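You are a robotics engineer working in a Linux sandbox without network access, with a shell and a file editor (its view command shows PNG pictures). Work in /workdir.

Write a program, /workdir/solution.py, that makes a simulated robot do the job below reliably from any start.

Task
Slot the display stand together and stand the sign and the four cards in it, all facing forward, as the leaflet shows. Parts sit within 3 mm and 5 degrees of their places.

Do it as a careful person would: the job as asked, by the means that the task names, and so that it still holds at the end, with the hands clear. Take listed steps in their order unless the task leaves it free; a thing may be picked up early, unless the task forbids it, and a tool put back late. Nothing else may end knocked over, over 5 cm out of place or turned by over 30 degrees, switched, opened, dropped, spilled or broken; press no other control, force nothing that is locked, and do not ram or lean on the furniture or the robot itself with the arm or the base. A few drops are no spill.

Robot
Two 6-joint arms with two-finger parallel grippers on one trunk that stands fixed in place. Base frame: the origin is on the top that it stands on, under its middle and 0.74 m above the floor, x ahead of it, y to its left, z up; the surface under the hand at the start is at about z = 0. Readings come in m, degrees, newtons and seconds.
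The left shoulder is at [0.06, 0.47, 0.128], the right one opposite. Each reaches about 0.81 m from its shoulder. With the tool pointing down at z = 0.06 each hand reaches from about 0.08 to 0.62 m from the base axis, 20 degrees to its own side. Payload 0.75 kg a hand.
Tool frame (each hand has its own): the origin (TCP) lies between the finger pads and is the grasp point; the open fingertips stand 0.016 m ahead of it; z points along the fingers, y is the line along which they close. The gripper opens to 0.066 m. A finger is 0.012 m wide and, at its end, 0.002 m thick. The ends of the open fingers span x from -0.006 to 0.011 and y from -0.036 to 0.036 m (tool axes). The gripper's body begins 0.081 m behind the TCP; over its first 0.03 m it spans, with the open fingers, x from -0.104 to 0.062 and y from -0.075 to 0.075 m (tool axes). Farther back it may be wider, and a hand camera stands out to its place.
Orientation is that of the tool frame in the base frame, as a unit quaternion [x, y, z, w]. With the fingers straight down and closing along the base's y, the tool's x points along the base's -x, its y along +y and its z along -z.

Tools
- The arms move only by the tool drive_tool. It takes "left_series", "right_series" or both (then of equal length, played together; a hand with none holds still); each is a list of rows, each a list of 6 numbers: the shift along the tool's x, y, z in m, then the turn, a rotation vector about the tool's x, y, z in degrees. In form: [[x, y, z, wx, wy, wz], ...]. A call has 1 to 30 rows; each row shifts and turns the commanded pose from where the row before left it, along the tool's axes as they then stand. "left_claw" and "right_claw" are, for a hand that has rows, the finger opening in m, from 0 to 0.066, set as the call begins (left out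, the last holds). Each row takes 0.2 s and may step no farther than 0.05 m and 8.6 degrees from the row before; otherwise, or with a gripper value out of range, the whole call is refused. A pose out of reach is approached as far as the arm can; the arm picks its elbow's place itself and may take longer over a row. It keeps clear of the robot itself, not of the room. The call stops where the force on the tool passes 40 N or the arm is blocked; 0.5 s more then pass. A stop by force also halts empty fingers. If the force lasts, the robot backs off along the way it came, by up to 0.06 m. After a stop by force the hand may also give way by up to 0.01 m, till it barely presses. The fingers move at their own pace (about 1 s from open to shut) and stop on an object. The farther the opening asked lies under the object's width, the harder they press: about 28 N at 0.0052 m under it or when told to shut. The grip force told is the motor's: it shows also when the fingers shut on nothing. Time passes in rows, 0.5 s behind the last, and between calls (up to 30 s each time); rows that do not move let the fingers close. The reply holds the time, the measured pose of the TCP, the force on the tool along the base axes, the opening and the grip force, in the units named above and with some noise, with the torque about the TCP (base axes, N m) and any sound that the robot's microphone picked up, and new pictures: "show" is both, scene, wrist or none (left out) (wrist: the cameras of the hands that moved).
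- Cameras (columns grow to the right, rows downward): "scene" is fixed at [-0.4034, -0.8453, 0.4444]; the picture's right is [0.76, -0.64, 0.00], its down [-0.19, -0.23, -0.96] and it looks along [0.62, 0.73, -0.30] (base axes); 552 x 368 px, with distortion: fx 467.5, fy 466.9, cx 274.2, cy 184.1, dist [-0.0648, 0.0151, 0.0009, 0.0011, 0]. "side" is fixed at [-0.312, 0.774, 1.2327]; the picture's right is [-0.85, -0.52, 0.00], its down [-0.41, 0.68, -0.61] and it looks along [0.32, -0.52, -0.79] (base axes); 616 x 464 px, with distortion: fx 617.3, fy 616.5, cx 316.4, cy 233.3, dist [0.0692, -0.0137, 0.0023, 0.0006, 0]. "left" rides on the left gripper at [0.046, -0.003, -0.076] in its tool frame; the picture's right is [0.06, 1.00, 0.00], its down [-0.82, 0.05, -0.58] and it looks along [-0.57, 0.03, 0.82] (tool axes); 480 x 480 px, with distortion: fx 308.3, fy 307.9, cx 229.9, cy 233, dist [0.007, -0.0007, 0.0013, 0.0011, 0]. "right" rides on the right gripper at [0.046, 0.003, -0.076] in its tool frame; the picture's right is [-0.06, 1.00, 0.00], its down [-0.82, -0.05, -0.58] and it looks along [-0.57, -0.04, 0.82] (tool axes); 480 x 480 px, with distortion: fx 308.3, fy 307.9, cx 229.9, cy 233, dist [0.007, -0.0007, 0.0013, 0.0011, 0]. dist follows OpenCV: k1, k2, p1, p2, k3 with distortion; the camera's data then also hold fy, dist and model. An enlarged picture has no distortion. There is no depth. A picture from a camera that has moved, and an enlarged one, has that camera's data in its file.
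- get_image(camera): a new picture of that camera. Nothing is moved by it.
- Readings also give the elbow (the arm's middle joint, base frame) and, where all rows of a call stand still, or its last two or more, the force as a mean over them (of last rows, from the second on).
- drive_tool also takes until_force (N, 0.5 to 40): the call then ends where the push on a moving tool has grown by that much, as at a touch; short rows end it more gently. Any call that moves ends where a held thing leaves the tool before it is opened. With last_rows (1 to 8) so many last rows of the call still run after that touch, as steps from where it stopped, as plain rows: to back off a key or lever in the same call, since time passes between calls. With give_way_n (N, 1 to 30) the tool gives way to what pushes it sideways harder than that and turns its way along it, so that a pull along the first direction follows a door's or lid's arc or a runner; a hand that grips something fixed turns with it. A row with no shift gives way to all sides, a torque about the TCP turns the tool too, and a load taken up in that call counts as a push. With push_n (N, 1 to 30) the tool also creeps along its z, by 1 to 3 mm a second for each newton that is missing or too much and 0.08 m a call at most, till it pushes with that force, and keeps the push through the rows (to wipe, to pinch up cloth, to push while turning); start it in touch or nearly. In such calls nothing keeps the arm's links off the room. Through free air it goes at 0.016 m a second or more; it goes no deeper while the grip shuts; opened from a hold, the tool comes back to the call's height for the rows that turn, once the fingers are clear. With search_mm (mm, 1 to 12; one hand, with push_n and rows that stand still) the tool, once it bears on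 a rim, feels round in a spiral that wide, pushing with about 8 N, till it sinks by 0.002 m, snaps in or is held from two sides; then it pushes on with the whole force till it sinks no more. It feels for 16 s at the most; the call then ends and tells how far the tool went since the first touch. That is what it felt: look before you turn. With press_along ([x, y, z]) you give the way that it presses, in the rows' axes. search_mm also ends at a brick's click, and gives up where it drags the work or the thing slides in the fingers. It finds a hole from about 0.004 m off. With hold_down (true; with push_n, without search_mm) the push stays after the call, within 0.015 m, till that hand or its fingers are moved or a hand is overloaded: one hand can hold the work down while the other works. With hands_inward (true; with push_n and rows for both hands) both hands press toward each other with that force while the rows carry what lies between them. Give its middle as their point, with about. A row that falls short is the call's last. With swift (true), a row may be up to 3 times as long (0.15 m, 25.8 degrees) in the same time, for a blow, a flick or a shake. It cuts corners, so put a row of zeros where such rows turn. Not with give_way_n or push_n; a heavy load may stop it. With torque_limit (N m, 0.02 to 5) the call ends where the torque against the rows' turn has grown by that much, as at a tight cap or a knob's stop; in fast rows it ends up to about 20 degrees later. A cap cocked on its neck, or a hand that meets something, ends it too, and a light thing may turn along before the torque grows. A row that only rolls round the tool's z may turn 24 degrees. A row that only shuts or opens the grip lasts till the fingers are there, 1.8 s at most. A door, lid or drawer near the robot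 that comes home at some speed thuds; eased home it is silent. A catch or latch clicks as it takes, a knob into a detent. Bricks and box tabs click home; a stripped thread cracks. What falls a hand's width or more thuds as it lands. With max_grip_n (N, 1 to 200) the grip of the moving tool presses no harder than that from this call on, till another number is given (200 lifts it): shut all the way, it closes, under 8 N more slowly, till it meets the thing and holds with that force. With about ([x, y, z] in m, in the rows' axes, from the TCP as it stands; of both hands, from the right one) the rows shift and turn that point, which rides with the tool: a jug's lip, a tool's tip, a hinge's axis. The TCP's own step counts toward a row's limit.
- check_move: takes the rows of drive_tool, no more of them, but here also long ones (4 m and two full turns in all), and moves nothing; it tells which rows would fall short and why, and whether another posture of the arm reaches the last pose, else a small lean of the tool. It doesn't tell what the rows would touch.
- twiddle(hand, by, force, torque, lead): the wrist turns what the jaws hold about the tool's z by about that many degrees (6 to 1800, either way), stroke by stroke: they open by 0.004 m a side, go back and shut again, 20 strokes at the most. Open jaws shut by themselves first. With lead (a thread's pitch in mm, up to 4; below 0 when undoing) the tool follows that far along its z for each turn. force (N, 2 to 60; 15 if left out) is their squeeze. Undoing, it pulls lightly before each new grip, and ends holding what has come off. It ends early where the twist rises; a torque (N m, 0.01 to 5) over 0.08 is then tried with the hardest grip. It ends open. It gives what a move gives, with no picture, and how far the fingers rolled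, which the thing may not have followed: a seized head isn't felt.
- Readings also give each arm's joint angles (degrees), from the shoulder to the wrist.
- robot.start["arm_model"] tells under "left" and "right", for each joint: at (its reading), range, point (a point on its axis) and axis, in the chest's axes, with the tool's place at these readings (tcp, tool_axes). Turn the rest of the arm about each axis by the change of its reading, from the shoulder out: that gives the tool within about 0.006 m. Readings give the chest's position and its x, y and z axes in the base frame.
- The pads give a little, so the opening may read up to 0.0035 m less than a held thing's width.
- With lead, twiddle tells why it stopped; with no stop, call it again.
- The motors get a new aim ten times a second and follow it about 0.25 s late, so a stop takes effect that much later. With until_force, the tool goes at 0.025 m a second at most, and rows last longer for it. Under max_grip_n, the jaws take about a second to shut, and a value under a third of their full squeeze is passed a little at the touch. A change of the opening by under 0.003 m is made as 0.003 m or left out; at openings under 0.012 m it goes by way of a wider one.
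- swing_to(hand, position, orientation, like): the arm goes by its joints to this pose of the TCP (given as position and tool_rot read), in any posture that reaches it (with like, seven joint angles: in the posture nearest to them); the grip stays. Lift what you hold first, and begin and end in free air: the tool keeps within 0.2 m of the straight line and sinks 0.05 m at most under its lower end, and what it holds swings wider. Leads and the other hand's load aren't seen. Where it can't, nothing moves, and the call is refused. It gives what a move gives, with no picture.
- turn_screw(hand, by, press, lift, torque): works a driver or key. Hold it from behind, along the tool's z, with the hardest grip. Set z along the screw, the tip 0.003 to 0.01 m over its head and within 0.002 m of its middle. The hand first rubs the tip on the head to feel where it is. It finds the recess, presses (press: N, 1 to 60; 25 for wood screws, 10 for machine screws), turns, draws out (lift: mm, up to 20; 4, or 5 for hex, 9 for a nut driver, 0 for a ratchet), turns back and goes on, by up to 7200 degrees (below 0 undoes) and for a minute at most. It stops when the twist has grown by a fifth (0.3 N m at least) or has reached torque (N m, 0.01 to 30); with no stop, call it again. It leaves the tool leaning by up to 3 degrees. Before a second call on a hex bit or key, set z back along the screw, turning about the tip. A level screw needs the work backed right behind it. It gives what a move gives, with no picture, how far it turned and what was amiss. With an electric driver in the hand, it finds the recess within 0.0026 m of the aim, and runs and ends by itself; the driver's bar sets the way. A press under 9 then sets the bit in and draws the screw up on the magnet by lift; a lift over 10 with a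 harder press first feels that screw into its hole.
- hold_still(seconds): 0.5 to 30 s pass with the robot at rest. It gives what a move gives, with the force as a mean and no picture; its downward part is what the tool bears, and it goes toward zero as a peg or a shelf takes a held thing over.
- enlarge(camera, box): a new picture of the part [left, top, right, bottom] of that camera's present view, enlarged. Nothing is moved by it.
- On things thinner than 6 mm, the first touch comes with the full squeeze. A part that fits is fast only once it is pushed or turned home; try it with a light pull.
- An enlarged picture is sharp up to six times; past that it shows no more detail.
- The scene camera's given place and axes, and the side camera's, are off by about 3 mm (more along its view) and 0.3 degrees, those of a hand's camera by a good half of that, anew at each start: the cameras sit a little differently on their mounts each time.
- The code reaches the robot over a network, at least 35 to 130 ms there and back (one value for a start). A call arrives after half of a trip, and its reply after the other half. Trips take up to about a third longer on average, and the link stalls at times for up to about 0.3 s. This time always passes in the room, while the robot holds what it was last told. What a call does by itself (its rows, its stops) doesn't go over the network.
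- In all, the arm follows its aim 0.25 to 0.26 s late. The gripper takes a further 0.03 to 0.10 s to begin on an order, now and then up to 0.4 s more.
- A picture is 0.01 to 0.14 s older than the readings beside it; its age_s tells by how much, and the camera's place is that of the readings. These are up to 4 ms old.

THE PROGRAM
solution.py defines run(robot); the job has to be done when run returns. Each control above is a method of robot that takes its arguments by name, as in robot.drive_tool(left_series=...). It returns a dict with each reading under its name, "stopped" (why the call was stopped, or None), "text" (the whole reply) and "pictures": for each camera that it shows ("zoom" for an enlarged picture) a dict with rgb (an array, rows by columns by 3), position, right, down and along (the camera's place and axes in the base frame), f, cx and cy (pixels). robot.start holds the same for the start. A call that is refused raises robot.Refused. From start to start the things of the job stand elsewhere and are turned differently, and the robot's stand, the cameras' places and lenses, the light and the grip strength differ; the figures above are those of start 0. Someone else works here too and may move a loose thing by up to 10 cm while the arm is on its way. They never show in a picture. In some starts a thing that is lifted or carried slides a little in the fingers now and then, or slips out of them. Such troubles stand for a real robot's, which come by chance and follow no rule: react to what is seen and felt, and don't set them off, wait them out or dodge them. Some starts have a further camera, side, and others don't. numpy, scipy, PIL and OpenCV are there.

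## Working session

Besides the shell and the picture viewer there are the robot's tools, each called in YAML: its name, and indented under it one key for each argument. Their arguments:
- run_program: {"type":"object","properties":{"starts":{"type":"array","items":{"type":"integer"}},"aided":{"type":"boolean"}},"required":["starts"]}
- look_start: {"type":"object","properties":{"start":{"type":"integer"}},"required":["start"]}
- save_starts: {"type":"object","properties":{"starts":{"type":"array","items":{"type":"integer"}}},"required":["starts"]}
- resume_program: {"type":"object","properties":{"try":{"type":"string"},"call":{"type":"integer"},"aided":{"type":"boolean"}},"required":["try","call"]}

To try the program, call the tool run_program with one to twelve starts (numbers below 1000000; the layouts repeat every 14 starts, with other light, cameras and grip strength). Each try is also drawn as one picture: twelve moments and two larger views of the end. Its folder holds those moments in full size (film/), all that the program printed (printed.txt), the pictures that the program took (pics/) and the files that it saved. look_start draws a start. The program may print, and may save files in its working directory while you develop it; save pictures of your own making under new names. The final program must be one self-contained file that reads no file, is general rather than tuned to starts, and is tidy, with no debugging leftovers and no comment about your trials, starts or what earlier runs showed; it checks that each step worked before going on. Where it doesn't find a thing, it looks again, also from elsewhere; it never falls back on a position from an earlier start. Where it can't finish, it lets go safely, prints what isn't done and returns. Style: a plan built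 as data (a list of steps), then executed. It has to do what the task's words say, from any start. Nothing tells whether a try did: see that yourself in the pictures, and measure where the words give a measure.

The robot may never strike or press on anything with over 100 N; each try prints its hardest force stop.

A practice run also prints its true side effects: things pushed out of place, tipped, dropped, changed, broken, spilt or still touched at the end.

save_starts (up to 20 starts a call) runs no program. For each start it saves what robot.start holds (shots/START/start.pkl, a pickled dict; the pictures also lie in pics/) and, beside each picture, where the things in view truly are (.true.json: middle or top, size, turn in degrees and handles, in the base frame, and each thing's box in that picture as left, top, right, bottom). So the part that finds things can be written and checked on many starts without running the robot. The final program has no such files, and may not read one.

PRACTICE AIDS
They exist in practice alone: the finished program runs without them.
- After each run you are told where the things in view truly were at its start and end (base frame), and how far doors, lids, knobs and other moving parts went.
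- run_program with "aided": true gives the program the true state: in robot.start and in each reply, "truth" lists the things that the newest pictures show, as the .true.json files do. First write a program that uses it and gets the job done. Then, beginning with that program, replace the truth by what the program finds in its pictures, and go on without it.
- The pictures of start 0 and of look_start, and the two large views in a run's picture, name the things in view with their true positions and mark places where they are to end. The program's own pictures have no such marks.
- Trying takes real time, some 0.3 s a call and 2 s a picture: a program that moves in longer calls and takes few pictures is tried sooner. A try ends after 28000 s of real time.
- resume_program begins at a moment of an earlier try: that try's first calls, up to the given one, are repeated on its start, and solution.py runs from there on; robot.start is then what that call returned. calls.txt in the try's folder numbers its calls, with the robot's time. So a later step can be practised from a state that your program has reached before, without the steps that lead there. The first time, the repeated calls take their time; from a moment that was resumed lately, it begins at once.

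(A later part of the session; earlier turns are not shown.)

```bash
cd /workdir && wc -l src/*.py tools/*.py && cat src/a_geom.py src/b_parts.py
```

```text
  204 src/a_geom.py
   66 src/b_parts.py
  284 src/c_vision.py
  214 src/d_arm.py
  412 src/e_job.py
    7 tools/build.py
   41 tools/calib.py
   90 tools/dev.py
   10 tools/dump.py
   43 tools/exlib.py
   12 tools/hooks.py
   15 tools/mont.py
   14 tools/plot.py
   19 tools/replay.py
   27 tools/viz.py
 1458 total
import copy
from dataclasses import dataclass
from itertools import permutations, product

import cv2
import numpy as np
from scipy.spatial.transform import Rotation

MM = 0.001
DEG = np.pi / 180


# ---------------------------------------------------------------- poses

def rigid(shift=(0, 0, 0), turn=(0, 0, 0)):
    """Pose from a shift (m) and a rotation vector (rad)."""
    pose = np.eye(4)
    pose[:3, :3] = cv2.Rodrigues(np.array(turn, float))[0]
    pose[:3, 3] = shift
    return pose


def inverse(pose):
    back = np.eye(4)
    back[:3, :3] = pose[:3, :3].T
    back[:3, 3] = -pose[:3, :3].T @ pose[:3, 3]
    return back


def twist(pose):
    """Shift and rotation vector of a pose, as six numbers."""
    return np.r_[pose[:3, 3], Rotation.from_matrix(pose[:3, :3]).as_rotvec()]


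def moved(pose, step):
    """The pose after a step (shift and turn) along its own axes."""
    return pose @ rigid(step[:3], step[3:])


def apply(pose, points):
    return np.asarray(points, float) @ pose[:3, :3].T + pose[:3, 3]


def transfer(pose):
    """The matrix that turns a step along the pose's axes into one along the axes that it is given in."""
    turn = pose[:3, :3]
    return np.block([[turn, np.cross(pose[:3, 3], turn.T).T], [np.zeros((3, 3)), turn]])


def between(start, goal, share):
    return moved(start, twist(inverse(start) @ goal) * share)


def distance(start, goal):
    """The length of the way between two poses; a turn of 1 degree counts as 4 mm."""
    step = twist(inverse(start) @ goal)
    return max(np.linalg.norm(step[:3]), np.linalg.norm(step[3:]) * 0.004 / DEG)


def crossings(boxes, starts, rays):
    """After how many of its lengths each ray enters and leaves each box."""
    cuts = (boxes[:, :, None, :] - starts) / np.where(np.abs(rays) < 1e-9, 1e-9, rays)
    return cuts.min(axis=1).max(axis=2), cuts.max(axis=1).min(axis=2)


def raised(pose, height):
    return rigid((0, 0, height)) @ pose


def flat(x, y, z=0.0, yaw=0.0):
    return rigid((x, y, z), (0, 0, yaw))


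def spread(x, y, z, rx, ry, rz):
    """Standard deviations of a pose, given in mm and degrees."""
    return np.array([x * MM, y * MM, z * MM, rx * DEG, ry * DEG, rz * DEG])


class Frame:
    """A pose that rides on another one, and perhaps has a shape."""

    gain = np.eye(6)

    def __init__(self, parent, local, shape=None, name=""):
        self.parent, self.local, self.shape, self.name = parent, local, shape, name

    @property
    def pose(self):
        return self.local if self.parent is None else self.parent.pose @ self.local

    def rides_on(self, other):
        return self is other or (self.parent is not None and self.parent.rides_on(other))

    def attach(self, parent):
        pose = self.pose
        self.parent = parent
        self.local = pose if parent is None else inverse(parent.pose) @ pose

    def state(self):
        return self.local

    def shift(self, origin, step):
        """Takes the state that lies a step (six numbers) from an earlier one."""
        self.local = moved(origin, step)


class Belief:
    """How well the frames are known: one covariance over the steps of all of them."""

    def __init__(self):
        self.frames, self.cover = [], np.zeros((0, 0))

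    def span(self, frames):
        return np.concatenate([6 * self.frames.index(frame) + np.arange(6) for frame in frames])

    def reset(self, frame, sigma, pivot=None):
        """Forgets what was known of the frame; it now has this spread."""
        if frame not in self.frames:
            self.frames.append(frame)
            self.cover = np.pad(self.cover, (0, 6))
        span = self.span([frame])
        self.cover[span] = self.cover[:, span] = 0
        self.blur(frame, sigma, pivot)
        return frame

    def blur(self, frame, sigma, pivot=None):
        """Adds a spread along the axes of the pivot, or else along the frame's own."""
        link = np.eye(6) if pivot is None else transfer(inverse(frame.pose) @ pivot.pose)
        span = self.span([frame])
        self.cover[np.ix_(span, span)] += link * sigma ** 2 @ link.T

    def blurred(self, frame, sigma, pivot=None):
        other = copy.copy(self)
        other.cover = self.cover.copy()
        other.blur(frame, sigma, pivot)
        return other

    def root(self, frames):
        span = self.span(frames)
        return np.linalg.cholesky(self.cover[np.ix_(span, span)])

    def adopt(self, fit):
        """Takes over what a fit found, for its own frames and for those linked with them."""
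        self.cover = fit.belief.cover
        gain = np.linalg.solve(fit.root, self.cover[self.span(fit.frames)]).T
        for frame, step in zip(self.frames, (gain @ fit.state).reshape(-1, 6)):
            frame.shift(frame.state(), step)
        self.cover -= gain @ (np.eye(len(fit.state)) - fit.cover) @ gain.T
        self.cover = (self.cover + self.cover.T) / 2


# ---------------------------------------------------------------- shapes

class Shape:
    """Points along a body's edges, and boxes inside it that hide what lies behind. Built in mm."""

    def __init__(self):
        self.rows, self.boxes = [], []

    def edge(self, a, b, face, other, hollow=False):
        a, b = np.array(a, float), np.array(b, float)
        length = np.linalg.norm(b - a)
        count = int(np.ceil(length / 1.0)) | 1
        number = self.rows[-1][-1] + 1 if self.rows else 0
        for t in (np.arange(count) + 0.5) / count:
            self.rows.append([*(a + t * (b - a)) * MM, *(b - a) / length, *face, *other,
                              min(t, 1 - t) * length * MM, length / count * MM, hollow, number])

    def prism(self, outline, half, axis):
        """An anticlockwise outline (across, up), drawn out along the x (0) or y (1) axis."""
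        def lift(point, depth):
            return (depth, point[0], point[1]) if axis == 0 else (point[0], depth, point[1])
        outline = np.array(outline, float)
        runs = np.roll(outline, -1, axis=0) - outline
        normals = runs[:, ::-1] * [1, -1] / np.linalg.norm(runs, axis=1)[:, None]
        for i, corner in enumerate(outline):
            for side in (-1, 1):
                self.edge(lift(corner, side * half), lift(corner + runs[i], side * half),
                          lift(normals[i], 0), lift((0, 0), side))
            self.edge(lift(corner, -half), lift(corner, half), lift(normals[i], 0),
                      lift(normals[i - 1], 0), normals[i - 1] @ runs[i] > 0)

    def slot(self, x, y, half_x, half_y, top, bevel, depth):
        """A bevelled slot in a top face; the half sizes are those of its mouth."""
        corners = np.array([(-1, -1), (1, -1), (1, 1), (-1, 1), (-1, -1)], float)
        for a, b in zip(corners, corners[1:]):
            inward = -(a + b) / 2
            slope = np.r_[inward * depth, bevel] / np.hypot(depth, bevel)
            for inset, z, other in ((0, top, (0, 0, 1)), (bevel, top - depth, slope)):
                size = np.array([half_x, half_y]) - inset
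                self.edge((*(a * size + (x, y)), z), (*(b * size + (x, y)), z), slope, other)

    def box(self, low, high):
        self.boxes.append((np.array(low) * MM, np.array(high) * MM))

    def done(self):
        rows = np.array(self.rows, float).reshape(-1, 16)
        self.points, self.runs, self.face, self.other = (rows[:, i:i + 3] for i in (0, 3, 6, 9))
        self.room, self.pitch, self.hollow, self.number = rows[:, 12], rows[:, 13], rows[:, 14] > 0, rows[:, 15].astype(int)
        self.boxes = np.array(self.boxes, float).reshape(-1, 2, 3)
        tops = [np.stack(np.meshgrid(*(np.linspace(a, b, int((b - a) / 0.005) + 2) for a, b in zip(low[:2], high)), high[2]), -1)
                for low, high in self.boxes]
        self.hull = np.concatenate([self.points[::4], *(top.reshape(-1, 3) for top in tops)])
        return self


def plinth_shape(slot_y=60, slot_l=46.65, slot_w=4.45, bevel=1.2, depth=1.8, slot_x=0):
    shape = Shape()
    shape.prism([(-100, 0), (100, 0), (100, 20), (-100, 20)], 70, 0)
    for y in (-slot_y, slot_y):
        shape.slot(slot_x, y, slot_l, slot_w, 20, bevel, depth)
    shape.box((-69.5, -99.5, 0), (69.5, 99.5, 17.5))
    return shape.done()


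def ledge_shape(w=12.55, h=21.9, slot_y=41, slot_l=38.85, slot_w=2.45, bevel=1.2, depth=1.8, notch_y=60, notch_w=3.4, notch_h=4.8):
    shape = Shape()
    notches = [(y + dy, z) for y in (-notch_y, notch_y) for dy, z in ((-notch_w, 0), (-notch_w, notch_h), (notch_w, notch_h), (notch_w, 0))]
    shape.prism([(-90, 0), *notches, (90, 0), (90, h), (-90, h)], w, 0)
    for y in (-slot_y, slot_y):
        shape.slot(0, y, slot_w, slot_l, h, bevel, depth)
    shape.box((-12, -89.5, 4.5), (12, 89.5, 19.5))
    return shape.done()


def cheek_shape(pitch=44, seat=13, z1=12, rise=30, top=80, c=1.5, half=3, tab=45, tabd=11.5, tabc=1.5, end=66):
    shape = Shape()
    horn = top - z1 - 2 * rise
    def cap(a, b, z):
        return [(a, z - c), (a - c, z), (b + c, z), (b, z - c)]
    outline = [(-end, 0), (-tab, 0), (-tab, tabc - tabd), (tabc - tab, -tabd), (tab - tabc, -tabd), (tab, tabc - tabd), (tab, 0), (end, 0)]
    outline += cap(end, pitch + seat, top)
    for k in (2, 1, 0):
        x, z = (k - 1) * pitch, z1 + k * rise
        outline += [(x + seat, z), (x - seat, z)] + cap(x - seat, max(x - pitch + seat, -end), z + horn)
        shape.box((x - seat, -2.8, 0.2), (end - 0.3, 2.8, z - 0.3))
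        shape.box((max(x - pitch + seat, -end) + 0.3, -2.8, 0.2), (x - seat - 0.3, 2.8, z + horn - c))
    shape.prism(outline, half, 1)
    shape.box((0.3 - tab, -2.8, tabc - tabd), (tab - 0.3, 2.8, 1))
    return shape.done()


def card_shape(half=36.85, height=104.8, thick=0.95):
    shape = Shape()
    shape.prism([(-half, 0), (half, 0), (half, height), (-half, height)], thick, 0)
    shape.box((-0.7, 0.3 - half, 0.3), (0.7, half - 0.3, height - 0.3))
    return shape.done()


def sign_shape(half=84.85, height=121.5, thick=0.85, tab=12.5, inner=4, outer=78):
    shape = Shape()
    tabs = [point for a, b in ((-outer, -inner), (inner, outer)) for point in ((a, tab), (a, 0), (b, 0), (b, tab))]
    shape.prism([(-half, tab), *tabs, (half, tab), (half, height), (-half, height)], thick, 0)
    shape.box((-0.7, 0.3 - half, tab), (0.7, half - 0.3, height - 0.3))
    shape.box((-0.7, 0.3 - outer, 0.3), (0.7, outer - 0.3, tab))
    return shape.done()


def block_shape(*boxes):
    """A thing that only hides others."""
    shape = Shape()
    for low, high in boxes:
        shape.box(low, high)
    return shape.done()


def finger_shape():
    """A tapering finger, with a margin; its pad lies in the plane y = 0."""
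    return block_shape(*(((-7 - 0.28 * back, -1, 18 - back), (8 + 0.28 * back, 4 + 0.33 * back, 28 - back))
                         for back in range(10, 101, 10)))
```

```bash
cd /workdir && cat src/c_vision.py src/d_arm.py
```

```text
# ---------------------------------------------------------------- fitting shapes to pictures

EDGE_CONTRAST = 0.025
CHANCE_MATCH = 0.4


class Shot:
    """One picture without distortion, and the frame of the camera that took it."""

    def __init__(self, picture, camera):
        self.camera, self.f = camera, picture["f"]
        self.centre = np.array([picture["cx"], picture["cy"]])
        self.size = np.array(picture["rgb"].shape[1::-1])
        self.smooth = cv2.GaussianBlur(picture["rgb"].astype(np.float32), (0, 0), 0.8)

    def pixels(self, points):
        """Where points, given in the camera's frame, lie in the picture."""
        return points[..., :2] / np.maximum(points[..., 2:], 1e-3) * self.f + self.centre

    def project(self, points):
        return self.pixels(apply(inverse(self.camera.pose), points))

    def inside(self, pixels, border=0):
        return np.all((pixels >= border) & (pixels <= self.size - 1 - border), axis=-1)

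    def colours(self, pixels):
        grid = np.float32(pixels).reshape(len(pixels), -1, 2)
        found = cv2.remap(self.smooth, grid, None, cv2.INTER_LINEAR, borderMode=cv2.BORDER_REPLICATE)
        return found.reshape(*pixels.shape[:-1], 3)


def hidden(eye, points, bodies):
    """Which of the points one of the bodies hides from the eye."""
    covered = np.zeros(len(points), bool)
    for body in bodies:
        back = inverse(body.pose)
        start = apply(back, eye)
        enter, leave = crossings(body.shape.boxes, start, apply(back, points) - start)
        covered |= np.any((enter < leave) & (enter < 1) & (leave > 0), axis=0)
    return covered


def visible_edges(shot, body, scene, spacing, anywhere=False):
    """Evenly spaced points on those edges of the body that the picture should show."""
    shape = body.shape
    to_camera = inverse(shot.camera.pose) @ body.pose
    points = apply(to_camera, shape.points)
    runs = shape.runs @ to_camera[:3, :3].T
    pixels = shot.pixels(points)
    depth = np.maximum(points[:, 2:], 1e-3)
    flow = (runs[:, :2] - points[:, :2] * runs[:, 2:] / depth) * shot.f / depth
    scale = np.linalg.norm(flow, axis=1) + 1e-9
    sight = inverse(to_camera)[:3, 3] - shape.points
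    sight /= np.linalg.norm(sight, axis=1)[:, None]
    facing = np.stack([np.sum(sight * shape.face, 1), np.sum(sight * shape.other, 1)])
    shown = np.where(shape.hollow, facing.min(axis=0), facing.max(axis=0)) > 0.005
    shown &= (points[:, 2] > 0.02) & shot.inside(pixels, -60 if anywhere else 4) & (shape.room * scale > 2.0)
    index = np.flatnonzero(shown)
    if len(index):
        bins = np.cumsum(shape.pitch[index] * scale[index]) // spacing * 1000 + shape.number[index]
        first = np.flatnonzero(np.r_[True, np.diff(bins) != 0])
        index = index[(first + np.r_[first[1:], len(index)] - 1) // 2]
        index = index[~hidden(shot.camera.pose[:3, 3], apply(body.pose, shape.points[index]), scene)]
    along = flow[index] / scale[index, None]
    return dict(index=index, points=points[index], pixels=pixels[index], along=along,
                normal=along[:, ::-1] * [1, -1],
                half=np.minimum(shape.room[index] * scale[index] - 1, spacing / 2))


def edge_candidates(shot, edges, reach, keep=4):
    """Offsets (pixels) and strengths (0 to 1) of the clearest edges across each model point."""
    radius = int(np.ceil(reach.max())) + 3
    across = np.arange(-radius, radius + 1.0)
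    line = edges["pixels"][:, None] + across[None, :, None] * edges["normal"][:, None]
    side = np.linspace(-1, 1, 7)[None, :, None] * (edges["half"][:, None] * edges["along"])[:, None]
    profile = shot.colours(line[:, :, None] + side[:, None]).mean(axis=2)
    slope = (profile[:, 3:-1] - profile[:, 1:-3]) * 0.3 + (profile[:, 4:] - profile[:, :-4]) * 0.1
    contrast = np.linalg.norm(slope, axis=2) / (profile[:, 2:-2].mean(axis=2) + 60)
    before, here, after = contrast[:, :-2], contrast[:, 1:-1], contrast[:, 2:]
    offsets = across[3:-3] + 0.5 * (before - after) / np.minimum(before - 2 * here + after, -1e-9)
    peak = (here > before) & (here >= after) & (np.abs(offsets) <= reach[:, None]) & shot.inside(line[:, 3:-3], 2)
    here = np.where(peak, here, 0)
    nearby = cv2.dilate(np.float32(here), np.ones((1, 9), np.uint8))
    strength = here ** 2 / (here ** 2 + EDGE_CONTRAST ** 2) * np.minimum(1, 3 * here / (nearby + 1e-9))
    best = np.argsort(-strength, axis=1)[:, :keep]
    strength = np.take_along_axis(strength, best, 1)
    return np.where(strength > 0, np.take_along_axis(offsets, best, 1), 1e4), strength


class Fit:
    """Moves cameras and bodies, as far as the belief allows, till the bodies' edges lie on those in the pictures.

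    The unknowns are scaled so that the belief about them is a standard normal one.
    """

    def __init__(self, belief, shots, bodies, scene):
        self.belief, self.shots, self.bodies, self.scene = belief, shots, bodies, scene
        movers = [*bodies, *(shot.camera for shot in shots)]
        self.frames = [frame for frame in belief.frames if any(mover.rides_on(frame) for mover in movers)]
        self.root = belief.root(self.frames)
        self.origin = [frame.state() for frame in self.frames]
        self.state, self.cover = np.zeros(len(self.root)), np.eye(len(self.root))
        self.support, self.seen, self.score = dict.fromkeys(bodies, 0.0), dict.fromkeys(bodies, 0), -np.inf

    def place(self, state):
        for frame, origin, step in zip(self.frames, self.origin, (self.root @ state).reshape(-1, 6)):
            frame.shift(origin, step)

    def slopes(self, camera, body, points, pull):
        """How far points of the body (in the camera's axes) move along `pull` for a unit step of each unknown."""
        columns = np.zeros((len(points), len(self.frames), 6))
        for i, frame in enumerate(self.frames):
            sign = body.rides_on(frame) - camera.rides_on(frame)
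            if sign:
                back = inverse(frame.pose) @ camera.pose
                local_pull = sign * pull @ back[:3, :3].T
                columns[:, i] = np.c_[local_pull, np.cross(apply(back, points), local_pull)] @ frame.gain
        return columns.reshape(len(points), -1) @ self.root

    def leverage(self, camera, frame):
        """The step of a frame, as the camera sees it, for a unit step of each unknown."""
        view = inverse(camera.pose) @ frame.pose
        axes = np.eye(3)
        points = apply(view, np.r_[0 * axes, axes[[1, 2, 0]]])
        rows = self.slopes(camera, frame, points, np.r_[axes, axes[[2, 0, 1]]] @ view[:3, :3].T)
        return np.r_[rows[:3], rows[3:] - rows[[2, 0, 1]]]

    def start_from(self, camera, frame, view):
        """Begins at the likeliest state in which the camera sees the frame about so."""
        for _ in range(3):
            self.place(self.state)
            lever = self.leverage(camera, frame)
            gain = lever.T @ np.linalg.inv(lever @ lever.T + np.diag(spread(0.3, 0.3, 0.3, 0.1, 0.1, 0.1) ** 2))
            self.state = gain @ (twist(inverse(frame.pose) @ camera.pose @ view) + lever @ self.state)
        gain = lever.T @ np.linalg.inv(lever @ lever.T + np.diag(spread(2.5, 2.5, 4, 1.5, 1.5, 1.5) ** 2))
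        self.cover = self.cover - gain @ lever
        return self

    def measure(self, cover, spacing):
        found = []
        for shot in self.shots:
            for number, body in enumerate(self.bodies):
                edges = visible_edges(shot, body, self.scene, spacing)
                if len(edges["index"]) == 0:
                    continue
                points, normal = edges["points"], edges["normal"]
                pull = np.c_[normal, -np.sum(normal * points[:, :2], 1) / points[:, 2]] * shot.f / points[:, 2:]
                slopes = self.slopes(shot.camera, body, points, pull)
                noise = np.hypot(0.6, 0.12 * MM * shot.f / points[:, 2])
                doubt = np.sqrt(np.sum(slopes @ cover * slopes, 1))
                offsets, strength = edge_candidates(shot, edges, np.clip(2.5 * doubt + 3 * noise, 4, 60))
                line = body.shape.number[edges["index"]]
                share = np.bincount(line)[line] ** -0.4
                found.append((slopes, offsets, strength, noise, share, np.full(len(line), number)))
        return [np.concatenate(column) for column in zip(*found)]

    def round(self, cover, starts, spacing):
        """Looks for edges as far off as `cover` allows, and takes the best of several descents."""
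        self.place(self.state)
        found = self.measure(cover, spacing)
        if not found:
            return
        slopes, offsets, strength, noise, share, owner = found
        unit = np.eye(len(self.state))
        steps = np.random.default_rng(0).standard_normal((starts, len(unit))) @ np.linalg.cholesky(cover).T
        steps[0] = 0
        doubt = np.sqrt(np.sum(slopes @ cover * slopes, 1))
        for slack in (0.5, 0.4, 0.3, 0.22, 0.16, 0.11, 0.07, 0.04, 0.02, 0, 0, 0):
            width = np.hypot(noise, slack * doubt)
            miss = offsets - (steps @ slopes.T)[:, :, None]
            liking = strength * np.exp(-0.25 * (miss / width[:, None]) ** 2)
            total = liking.sum(axis=2) + 1e-12
            miss = np.sum(liking * miss, axis=2) / total
            weight = total / (total + 0.3) * share / width ** 2
            normal = np.array([(slopes.T * row) @ slopes + unit for row in weight])
            gradient = (weight * miss) @ slopes - (self.state + steps)
            steps = steps + np.linalg.solve(normal, gradient[:, :, None])[:, :, 0]
        match = liking.max(axis=2)
        scores = 2 * (match - CHANCE_MATCH) @ share - 0.5 * np.sum((self.state + steps) ** 2, axis=1)
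        best = int(np.argmax(scores))
        self.state, self.cover, self.score = self.state + steps[best], np.linalg.inv(normal[best]), scores[best]
        for number, body in enumerate(self.bodies):
            mine = owner == number
            self.seen[body] = int(mine.sum())
            self.support[body] = float(match[best, mine].mean()) if mine.any() else 0.0

    def run(self, starts):
        """Fits in three ever finer rounds. The frames are left as they were."""
        first = self.cover
        self.round(first, starts, 16)
        self.round(9 * self.cover + 0.05 * first, max(1, starts // 3), 14)
        self.round(4 * self.cover + 0.001 * first, 1, 12)
        self.place(self.state)
        self.poses = {body: body.pose for body in self.bodies}
        self.place(0 * self.state)
        return self


def edge_maps(shot, tolerance):
    """For eight directions, how near each pixel is to an edge that runs that way."""
    image = cv2.GaussianBlur(shot.smooth, (0, 0), 0.8)
    dx, dy = (cv2.Sobel(image, -1, *order, scale=1 / 8) for order in ((1, 0), (0, 1)))
    xx, yy, xy = np.sum(dx * dx, 2), np.sum(dy * dy, 2), np.sum(dx * dy, 2)
    contrast = (xx + yy) / (image.mean(axis=2) + 60) ** 2
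    strength = contrast / (contrast + (1.3 * EDGE_CONTRAST) ** 2)
    angle = 0.5 * np.arctan2(2 * xy, xx - yy)
    disc = cv2.getStructuringElement(cv2.MORPH_ELLIPSE, (int(tolerance) | 1,) * 2)
    maps = []
    for k in range(8):
        layer = cv2.blur(np.float32(strength * np.cos(angle - k * np.pi / 8) ** 16), (3, 3))
        maps.append(cv2.GaussianBlur(cv2.dilate(layer, disc), (0, 0), tolerance / 3))
    maps = np.array(maps)
    return maps - 0.7 * maps.mean(axis=0)


def guesses(shot, bodies, frame, root, scene, count=20000, keep=8):
    """The likeliest poses of the frame before the camera, from a random search that `root` spreads."""
    points, bins, weights = [], [], []
    for body in bodies:
        edges = visible_edges(shot, body, scene, 14, anywhere=True)
        line = body.shape.number[edges["index"]]
        points.append(apply(inverse(frame.pose) @ body.pose, body.shape.points[edges["index"]]))
        bins.append(np.arctan2(edges["normal"][:, 1], edges["normal"][:, 0]))
        weights.append(np.bincount(line)[line] ** -0.3 if len(line) else np.zeros(0))
    points, bins, weights = np.concatenate(points), np.concatenate(bins), np.concatenate(weights)
    if len(points) < 10:
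        return []
    random = np.random.default_rng(1)
    chosen = random.permutation(len(points))[:160]
    points, bins, weights = points[chosen], bins[chosen], weights[chosen]
    to_camera = inverse(shot.camera.pose) @ frame.pose

    def view(states):
        steps = states @ root.T
        turns = np.float32(to_camera[:3, :3] @ Rotation.from_rotvec(steps[:, 3:]).as_matrix())
        shifts = np.float32(apply(to_camera, steps[:, :3]))
        return shot.pixels(np.float32(points) @ turns.transpose(0, 2, 1) + shifts[:, None])

    def rate(states, maps):
        scores = []
        for part in np.array_split(states, len(states) // 4000 + 1):
            pixels = view(part)
            roll = part @ root[3:].T @ to_camera[2, :3]
            layer = np.rint((bins + roll[:, None]) * 8 / np.pi).astype(int) % 8
            u, v = np.moveaxis(np.clip(pixels + 0.5, 0, shot.size - 1).astype(int), 2, 0)
            found = np.where(shot.inside(pixels), maps[layer, v, u], 0.1)
            scores.append(found @ weights / weights.sum() - 0.002 * np.sum(part ** 2, 1))
        return np.concatenate(scores)

    def distinct(states, scores, number, gap):
        order = np.argsort(-scores)[:40 * number]
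        pixels, kept = view(states[order]), []
        for i in range(len(order)):
            if not kept or np.linalg.norm(pixels[kept] - pixels[i], axis=2).mean(axis=1).min() > gap:
                kept.append(i)
                if len(kept) == number:
                    break
        return states[order[kept]]

    coarse, fine = edge_maps(shot, 13), edge_maps(shot, 5)
    states = random.standard_normal((count, 6)) * 1.2
    states[0] = 0
    states = distinct(states, rate(states, coarse), 5 * keep, 8)
    motion = (view(0.01 * np.eye(6)) - view(np.zeros((1, 6)))).reshape(6, -1) / 0.01
    effect, directions = np.linalg.eigh(motion @ motion.T / len(points))
    for maps, step in ((coarse, 6), (coarse, 4), (fine, 3), (fine, 2), (fine, 1.5)):
        stride = directions * np.minimum(step / np.sqrt(np.abs(effect) + 1e-9), 0.5)
        trials = states[:, None] + random.standard_normal((len(states), 50, 6)) @ stride.T
        trials[:, 0] = states
        scores = rate(trials.reshape(-1, 6), maps).reshape(len(states), -1)
        states, scores = trials[np.arange(len(states)), scores.argmax(axis=1)], scores.max(axis=1)
    return [moved(to_camera, root @ state) for state in distinct(states, scores, keep, 5)]


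def search(belief, shots, bodies, scene, frame):
    """Fits that begin at several guesses at where the frame lies in the first picture."""
    camera = shots[0].camera
    fit = Fit(belief, shots, bodies, scene)
    lever = fit.leverage(camera, frame)
    root = np.linalg.cholesky(lever @ lever.T + 1e-12 * np.eye(6))
    views = guesses(shots[0], [body for body in bodies if body.rides_on(frame)], frame, root, scene)
    return [Fit(belief, shots, bodies, scene).start_from(camera, frame, view).run(8) for view in views]


# ---------------------------------------------------------------- the arms

JOINTS = [0, 1, 3, 4, 5, 6]
SHOULDER, WRIST = [1], [3, 4, 5]
FULL_OPENING = 0.066
PICTURE = 480


class Trouble(Exception):
    """A step did not work out."""


class Slipped(Trouble):
    """What a hand held has left it."""


def pointing_down(x, y, z, yaw=0.0, pitch=0.0):
    """A hand pose; at a yaw of 0 degrees its camera looks ahead, and a pitch below 0 raises its view."""
    return flat(x, y, z, yaw * DEG) @ rigid(turn=(0, np.pi + pitch * DEG, 0))


def camera_pose(picture):
    pose = rigid(picture["position"])
    axes = np.array([picture["right"], picture["down"], picture["along"]]).T
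    pose[:3, :3] = Rotation.from_matrix(axes).as_matrix()
    return pose


class Joints(Frame):
    """The pose that an arm's joints give. Its state is how far they truly lie from their readings."""

    def __init__(self, model, chest):
        super().__init__(None, np.eye(4))
        self.points = np.array(model["point"])[JOINTS] + chest
        self.axes = np.array(model["axis"], float)[JOINTS]
        self.axes /= np.linalg.norm(self.axes, axis=1)[:, None]
        self.zero = np.array(model["at"])[JOINTS] * DEG
        self.tool = rigid(np.add(model["tcp"], chest))
        self.tool[:3, :3] = Rotation.from_matrix(np.transpose(model["tool_axes"])).as_matrix()
        self.angles, self.errors = self.zero, np.zeros(6)

    def forward(self, angles):
        """The tool's pose, and its step along its own axes for a turn of each joint."""
        pose, points, axes = np.eye(4), [], []
        for point, axis, turn in zip(self.points, self.axes, angles - self.zero):
            points.append(apply(pose, point))
            axes.append(pose[:3, :3] @ axis)
            pose = pose @ rigid(point, axis * turn) @ rigid(-point)
        pose = pose @ self.tool
        return pose, np.c_[np.cross(axes, pose[:3, 3] - points) @ pose[:3, :3], axes @ pose[:3, :3]].T

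    def solve(self, pose, angles):
        for _ in range(4):
            here, gain = self.forward(angles)
            angles = angles + np.linalg.solve(gain, twist(inverse(here) @ pose))
        return angles

    def state(self):
        return self.errors

    def shift(self, origin, step=0):
        self.errors = origin + step
        self.local, self.gain = self.forward(self.angles + self.errors)


class Arm:
    """One arm: where its hand and camera truly are, and moves that make up for the joints' friction."""

    def __init__(self, robot, side, belief):
        self.robot, self.side, self.belief = robot, side, belief
        start = robot.start
        self.joints = Joints(start["arm_model"][side], np.array(start["chest position"]))
        self.hand = Frame(self.joints, np.eye(4), block_shape(((-104, -75, -200), (62, 75, -81))))
        self.mount = inverse(self.reading(start)) @ camera_pose(start["pictures"][side])
        self.camera = Frame(self.hand, self.mount)
        self.lens = start["pictures"][side]
        self.fingers = [Frame(self.hand, np.eye(4), finger_shape()) for _ in range(2)]
        belief.reset(self.joints, np.array([0.8, 0.8, 0.8, 2.5, 2.5, 2.5]) * DEG)
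        belief.reset(self.camera, spread(2, 2, 2, 0.2, 0.2, 0.2))
        self.last_view = None
        self.read(start)
        self.bias = np.zeros((2, 6))
        self.aim = self.joints.angles + self.lag(self.joints.angles, np.zeros(6)) / 2

    def reading(self, reply):
        pose = rigid(reply[self.side + "_position"])
        pose[:3, :3] = Rotation.from_quat(reply[self.side + "_tool_rot"]).as_matrix()
        return pose

    def stands_at(self, reading, angles):
        self.joints.angles = self.joints.solve(reading, angles)
        self.joints.shift(self.joints.errors)

    def read(self, reply):
        self.stands_at(self.reading(reply), np.array(reply[self.side + "_joint angles"])[JOINTS] * DEG)
        self.opening = reply[self.side + "_grip_width"]
        for finger, turn in zip(self.fingers, (0, np.pi)):
            finger.local = flat(0, 0, 0, turn) @ flat(0, self.opening / 2)

    def shoot(self, points=None):
        """A picture, enlarged so that it just shows these points, or else the whole view."""
        box = [0, 0, PICTURE, PICTURE]
        if points is not None:
            seen = apply(inverse(self.camera.pose), points)
            pixels = seen[:, :2] / np.maximum(seen[:, 2:], 0.01) * self.lens["f"] + (self.lens["cx"], self.lens["cy"])
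            low, high = np.clip(pixels.min(axis=0), 0, PICTURE), np.clip(pixels.max(axis=0), 0, PICTURE)
            size = int(np.clip(max(high - low) + 24, PICTURE // 5, PICTURE))
            left, top = (int(corner) for corner in np.clip((low + high - size) / 2, 0, PICTURE - size))
            box = [left, top, left + size, top + size]
        picture = self.robot.enlarge(camera=self.side, box=box)["pictures"]["zoom"]
        self.stands_at(camera_pose(picture) @ inverse(self.mount), self.joints.angles)
        self.expect_drift()
        return Shot(picture, self.camera)

    def expect_drift(self):
        """What the joints' errors leave unexplained changes as the arm moves."""
        if self.last_view is None or np.abs(self.joints.angles - self.last_view).max() > 8 * DEG:
            self.hand.local = np.eye(4)
            self.belief.reset(self.hand, spread(0.9, 0.9, 0.9, 0.22, 0.22, 0.22))
            self.belief.blur(self.joints, np.full(6, 0.04 * DEG))
        else:
            self.belief.blur(self.hand, spread(0.35, 0.35, 0.35, 0.1, 0.1, 0.1))
        self.last_view = self.joints.angles

    def lag(self, angles, way):
        """How far each joint's aim must lie from it to keep it turning this way (1 or -1)."""
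        reach = np.linalg.norm(self.joints.forward(angles)[0][:2, 3] - self.joints.points[0, :2])
        middle = np.array([0, 0.45 - 4 * reach, -0.3, 0, -0.15, 0])
        band = np.array([0.1, 0.15 + 2.5 * reach, 0.25, 0.14, 0.2, 0.15])
        return (middle + way * band) * DEG + np.where(way > 0, self.bias[1], self.bias[0])

    def follow(self, path, opening=None, rest=1, learn=True):
        """Leads the joints through these angles, one set to a row. Joints that need not turn are left alone."""
        aims, last, way = [self.aim], self.joints.angles, np.zeros(6)
        for angles in path:
            turning = np.abs(angles - last) > 0.02 * DEG
            way, last = np.where(turning, np.sign(angles - last), way), np.where(turning, angles, last)
            aim = np.where(turning, angles + self.lag(angles, way), aims[-1])
            step = twist(inverse(self.joints.forward(aims[-1])[0]) @ self.joints.forward(aim)[0])
            pieces = int(max(np.linalg.norm(step[:3]) / 0.045, np.linalg.norm(step[3:]) / (8 * DEG))) + 1
            aims.extend(np.linspace(aims[-1], aim, pieces + 1)[1:])
        poses = [self.joints.forward(aim)[0] for aim in aims]
        rows = [(twist(inverse(a) @ b) / [1, 1, 1, DEG, DEG, DEG]).tolist() for a, b in zip(poses, poses[1:])]
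        rows += [[0.0] * 6] * rest
        claw = {} if opening is None else {self.side + "_claw": opening}
        for first in range(0, len(rows), 30):
            reply = self.robot.drive_tool(**{self.side + "_series": rows[first:first + 30]}, **claw)
            self.read(reply)
            if reply["stopped"]:
                self.aim = self.joints.angles
                problem = Slipped if "left the tool" in reply["stopped"] else Trouble
                raise problem(f"the {self.side} arm was stopped: {reply['stopped']}")
        self.aim = aims[-1]
        if learn:
            short = np.clip(last - self.joints.angles, -DEG, DEG)
            self.bias += 0.7 * short * np.array([way < 0, way > 0])

    def stretch(self, pose):
        """The share of the arm's length that it takes to hold the hand so."""
        _, shoulder, elbow, _, wrist, _ = self.joints.points
        length = np.linalg.norm(elbow - shoulder) + np.linalg.norm(wrist - elbow)
        return np.linalg.norm(apply(pose @ inverse(self.joints.tool), wrist) - shoulder) / length

    def path(self, poses, pace):
        """Joint angles that lead the true hand through these poses, eased in and out."""
        poses = [self.hand.pose, *poses]
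        marks = np.cumsum([0, *(distance(a, b) + 1e-9 for a, b in zip(poses, poses[1:]))])
        count = int(1.3 * marks[-1] / pace) + 1
        path, angles = [], self.joints.angles + self.joints.errors
        for t in np.arange(1, count + 1) / count:
            place = np.interp((t - 0.08 * np.sin(2 * np.pi * t)) * marks[-1], marks, range(len(poses)))
            leg = min(int(place), len(poses) - 2)
            pose = between(poses[leg], poses[leg + 1], place - leg)
            if self.stretch(pose) > max(0.995, self.stretch(poses[0])):
                raise Trouble(f"the {self.side} arm does not reach so far")
            angles = self.joints.solve(pose @ inverse(self.hand.local), angles)
            path.append(angles - self.joints.errors)
        return path

    def move(self, goal, within=None, pace=0.035, opening=None, via=()):
        """Takes the hand to a pose and, if asked, corrects till it is so near to it."""
        self.follow(self.path([*via, goal], pace), opening, rest=2)
        for _ in range(4):
            if within is None or np.linalg.norm(twist(inverse(self.hand.pose) @ goal) * [1, 1, 1, 0.1, 0.1, 0.1]) < within:
                break
            self.follow(self.path([goal], pace))

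    def course(self, frame, goal):
        """Turns of shoulder and wrist that take a frame on the hand to a goal, and the step that the wrist makes."""
        gain = transfer(inverse(frame.pose) @ self.joints.pose) @ self.joints.gain
        rows, columns = [0, 1, 2, 5], SHOULDER + WRIST
        course = np.zeros(6)
        course[columns] = np.linalg.solve(gain[np.ix_(rows, columns)], twist(inverse(frame.pose) @ goal)[rows])
        return course, gain[:, WRIST] @ course[WRIST]

    def line_up(self, frame, goal, play):
        """Turns the wrist till the shoulder alone would take the frame to the goal, within the play along x and y."""
        for _ in range(6):
            course, miss = self.course(frame, goal)
            if np.all(np.abs(miss[:2]) < play) and abs(miss[5]) < 0.25 * DEG:
                break
            course[SHOULDER] = 0
            self.follow([self.joints.angles + course])

    def lower(self, frame, goal):
        """Turns the shoulder alone, which is soft, till the frame would be at the goal's height."""
        course, _ = self.course(frame, goal)
        course[WRIST] = 0
        self.follow(self.joints.angles + np.outer([0.4, 0.7, 1], np.maximum(course, 0)), learn=False)

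    def grip(self, opening):
        self.follow([], opening, rest=3)
```

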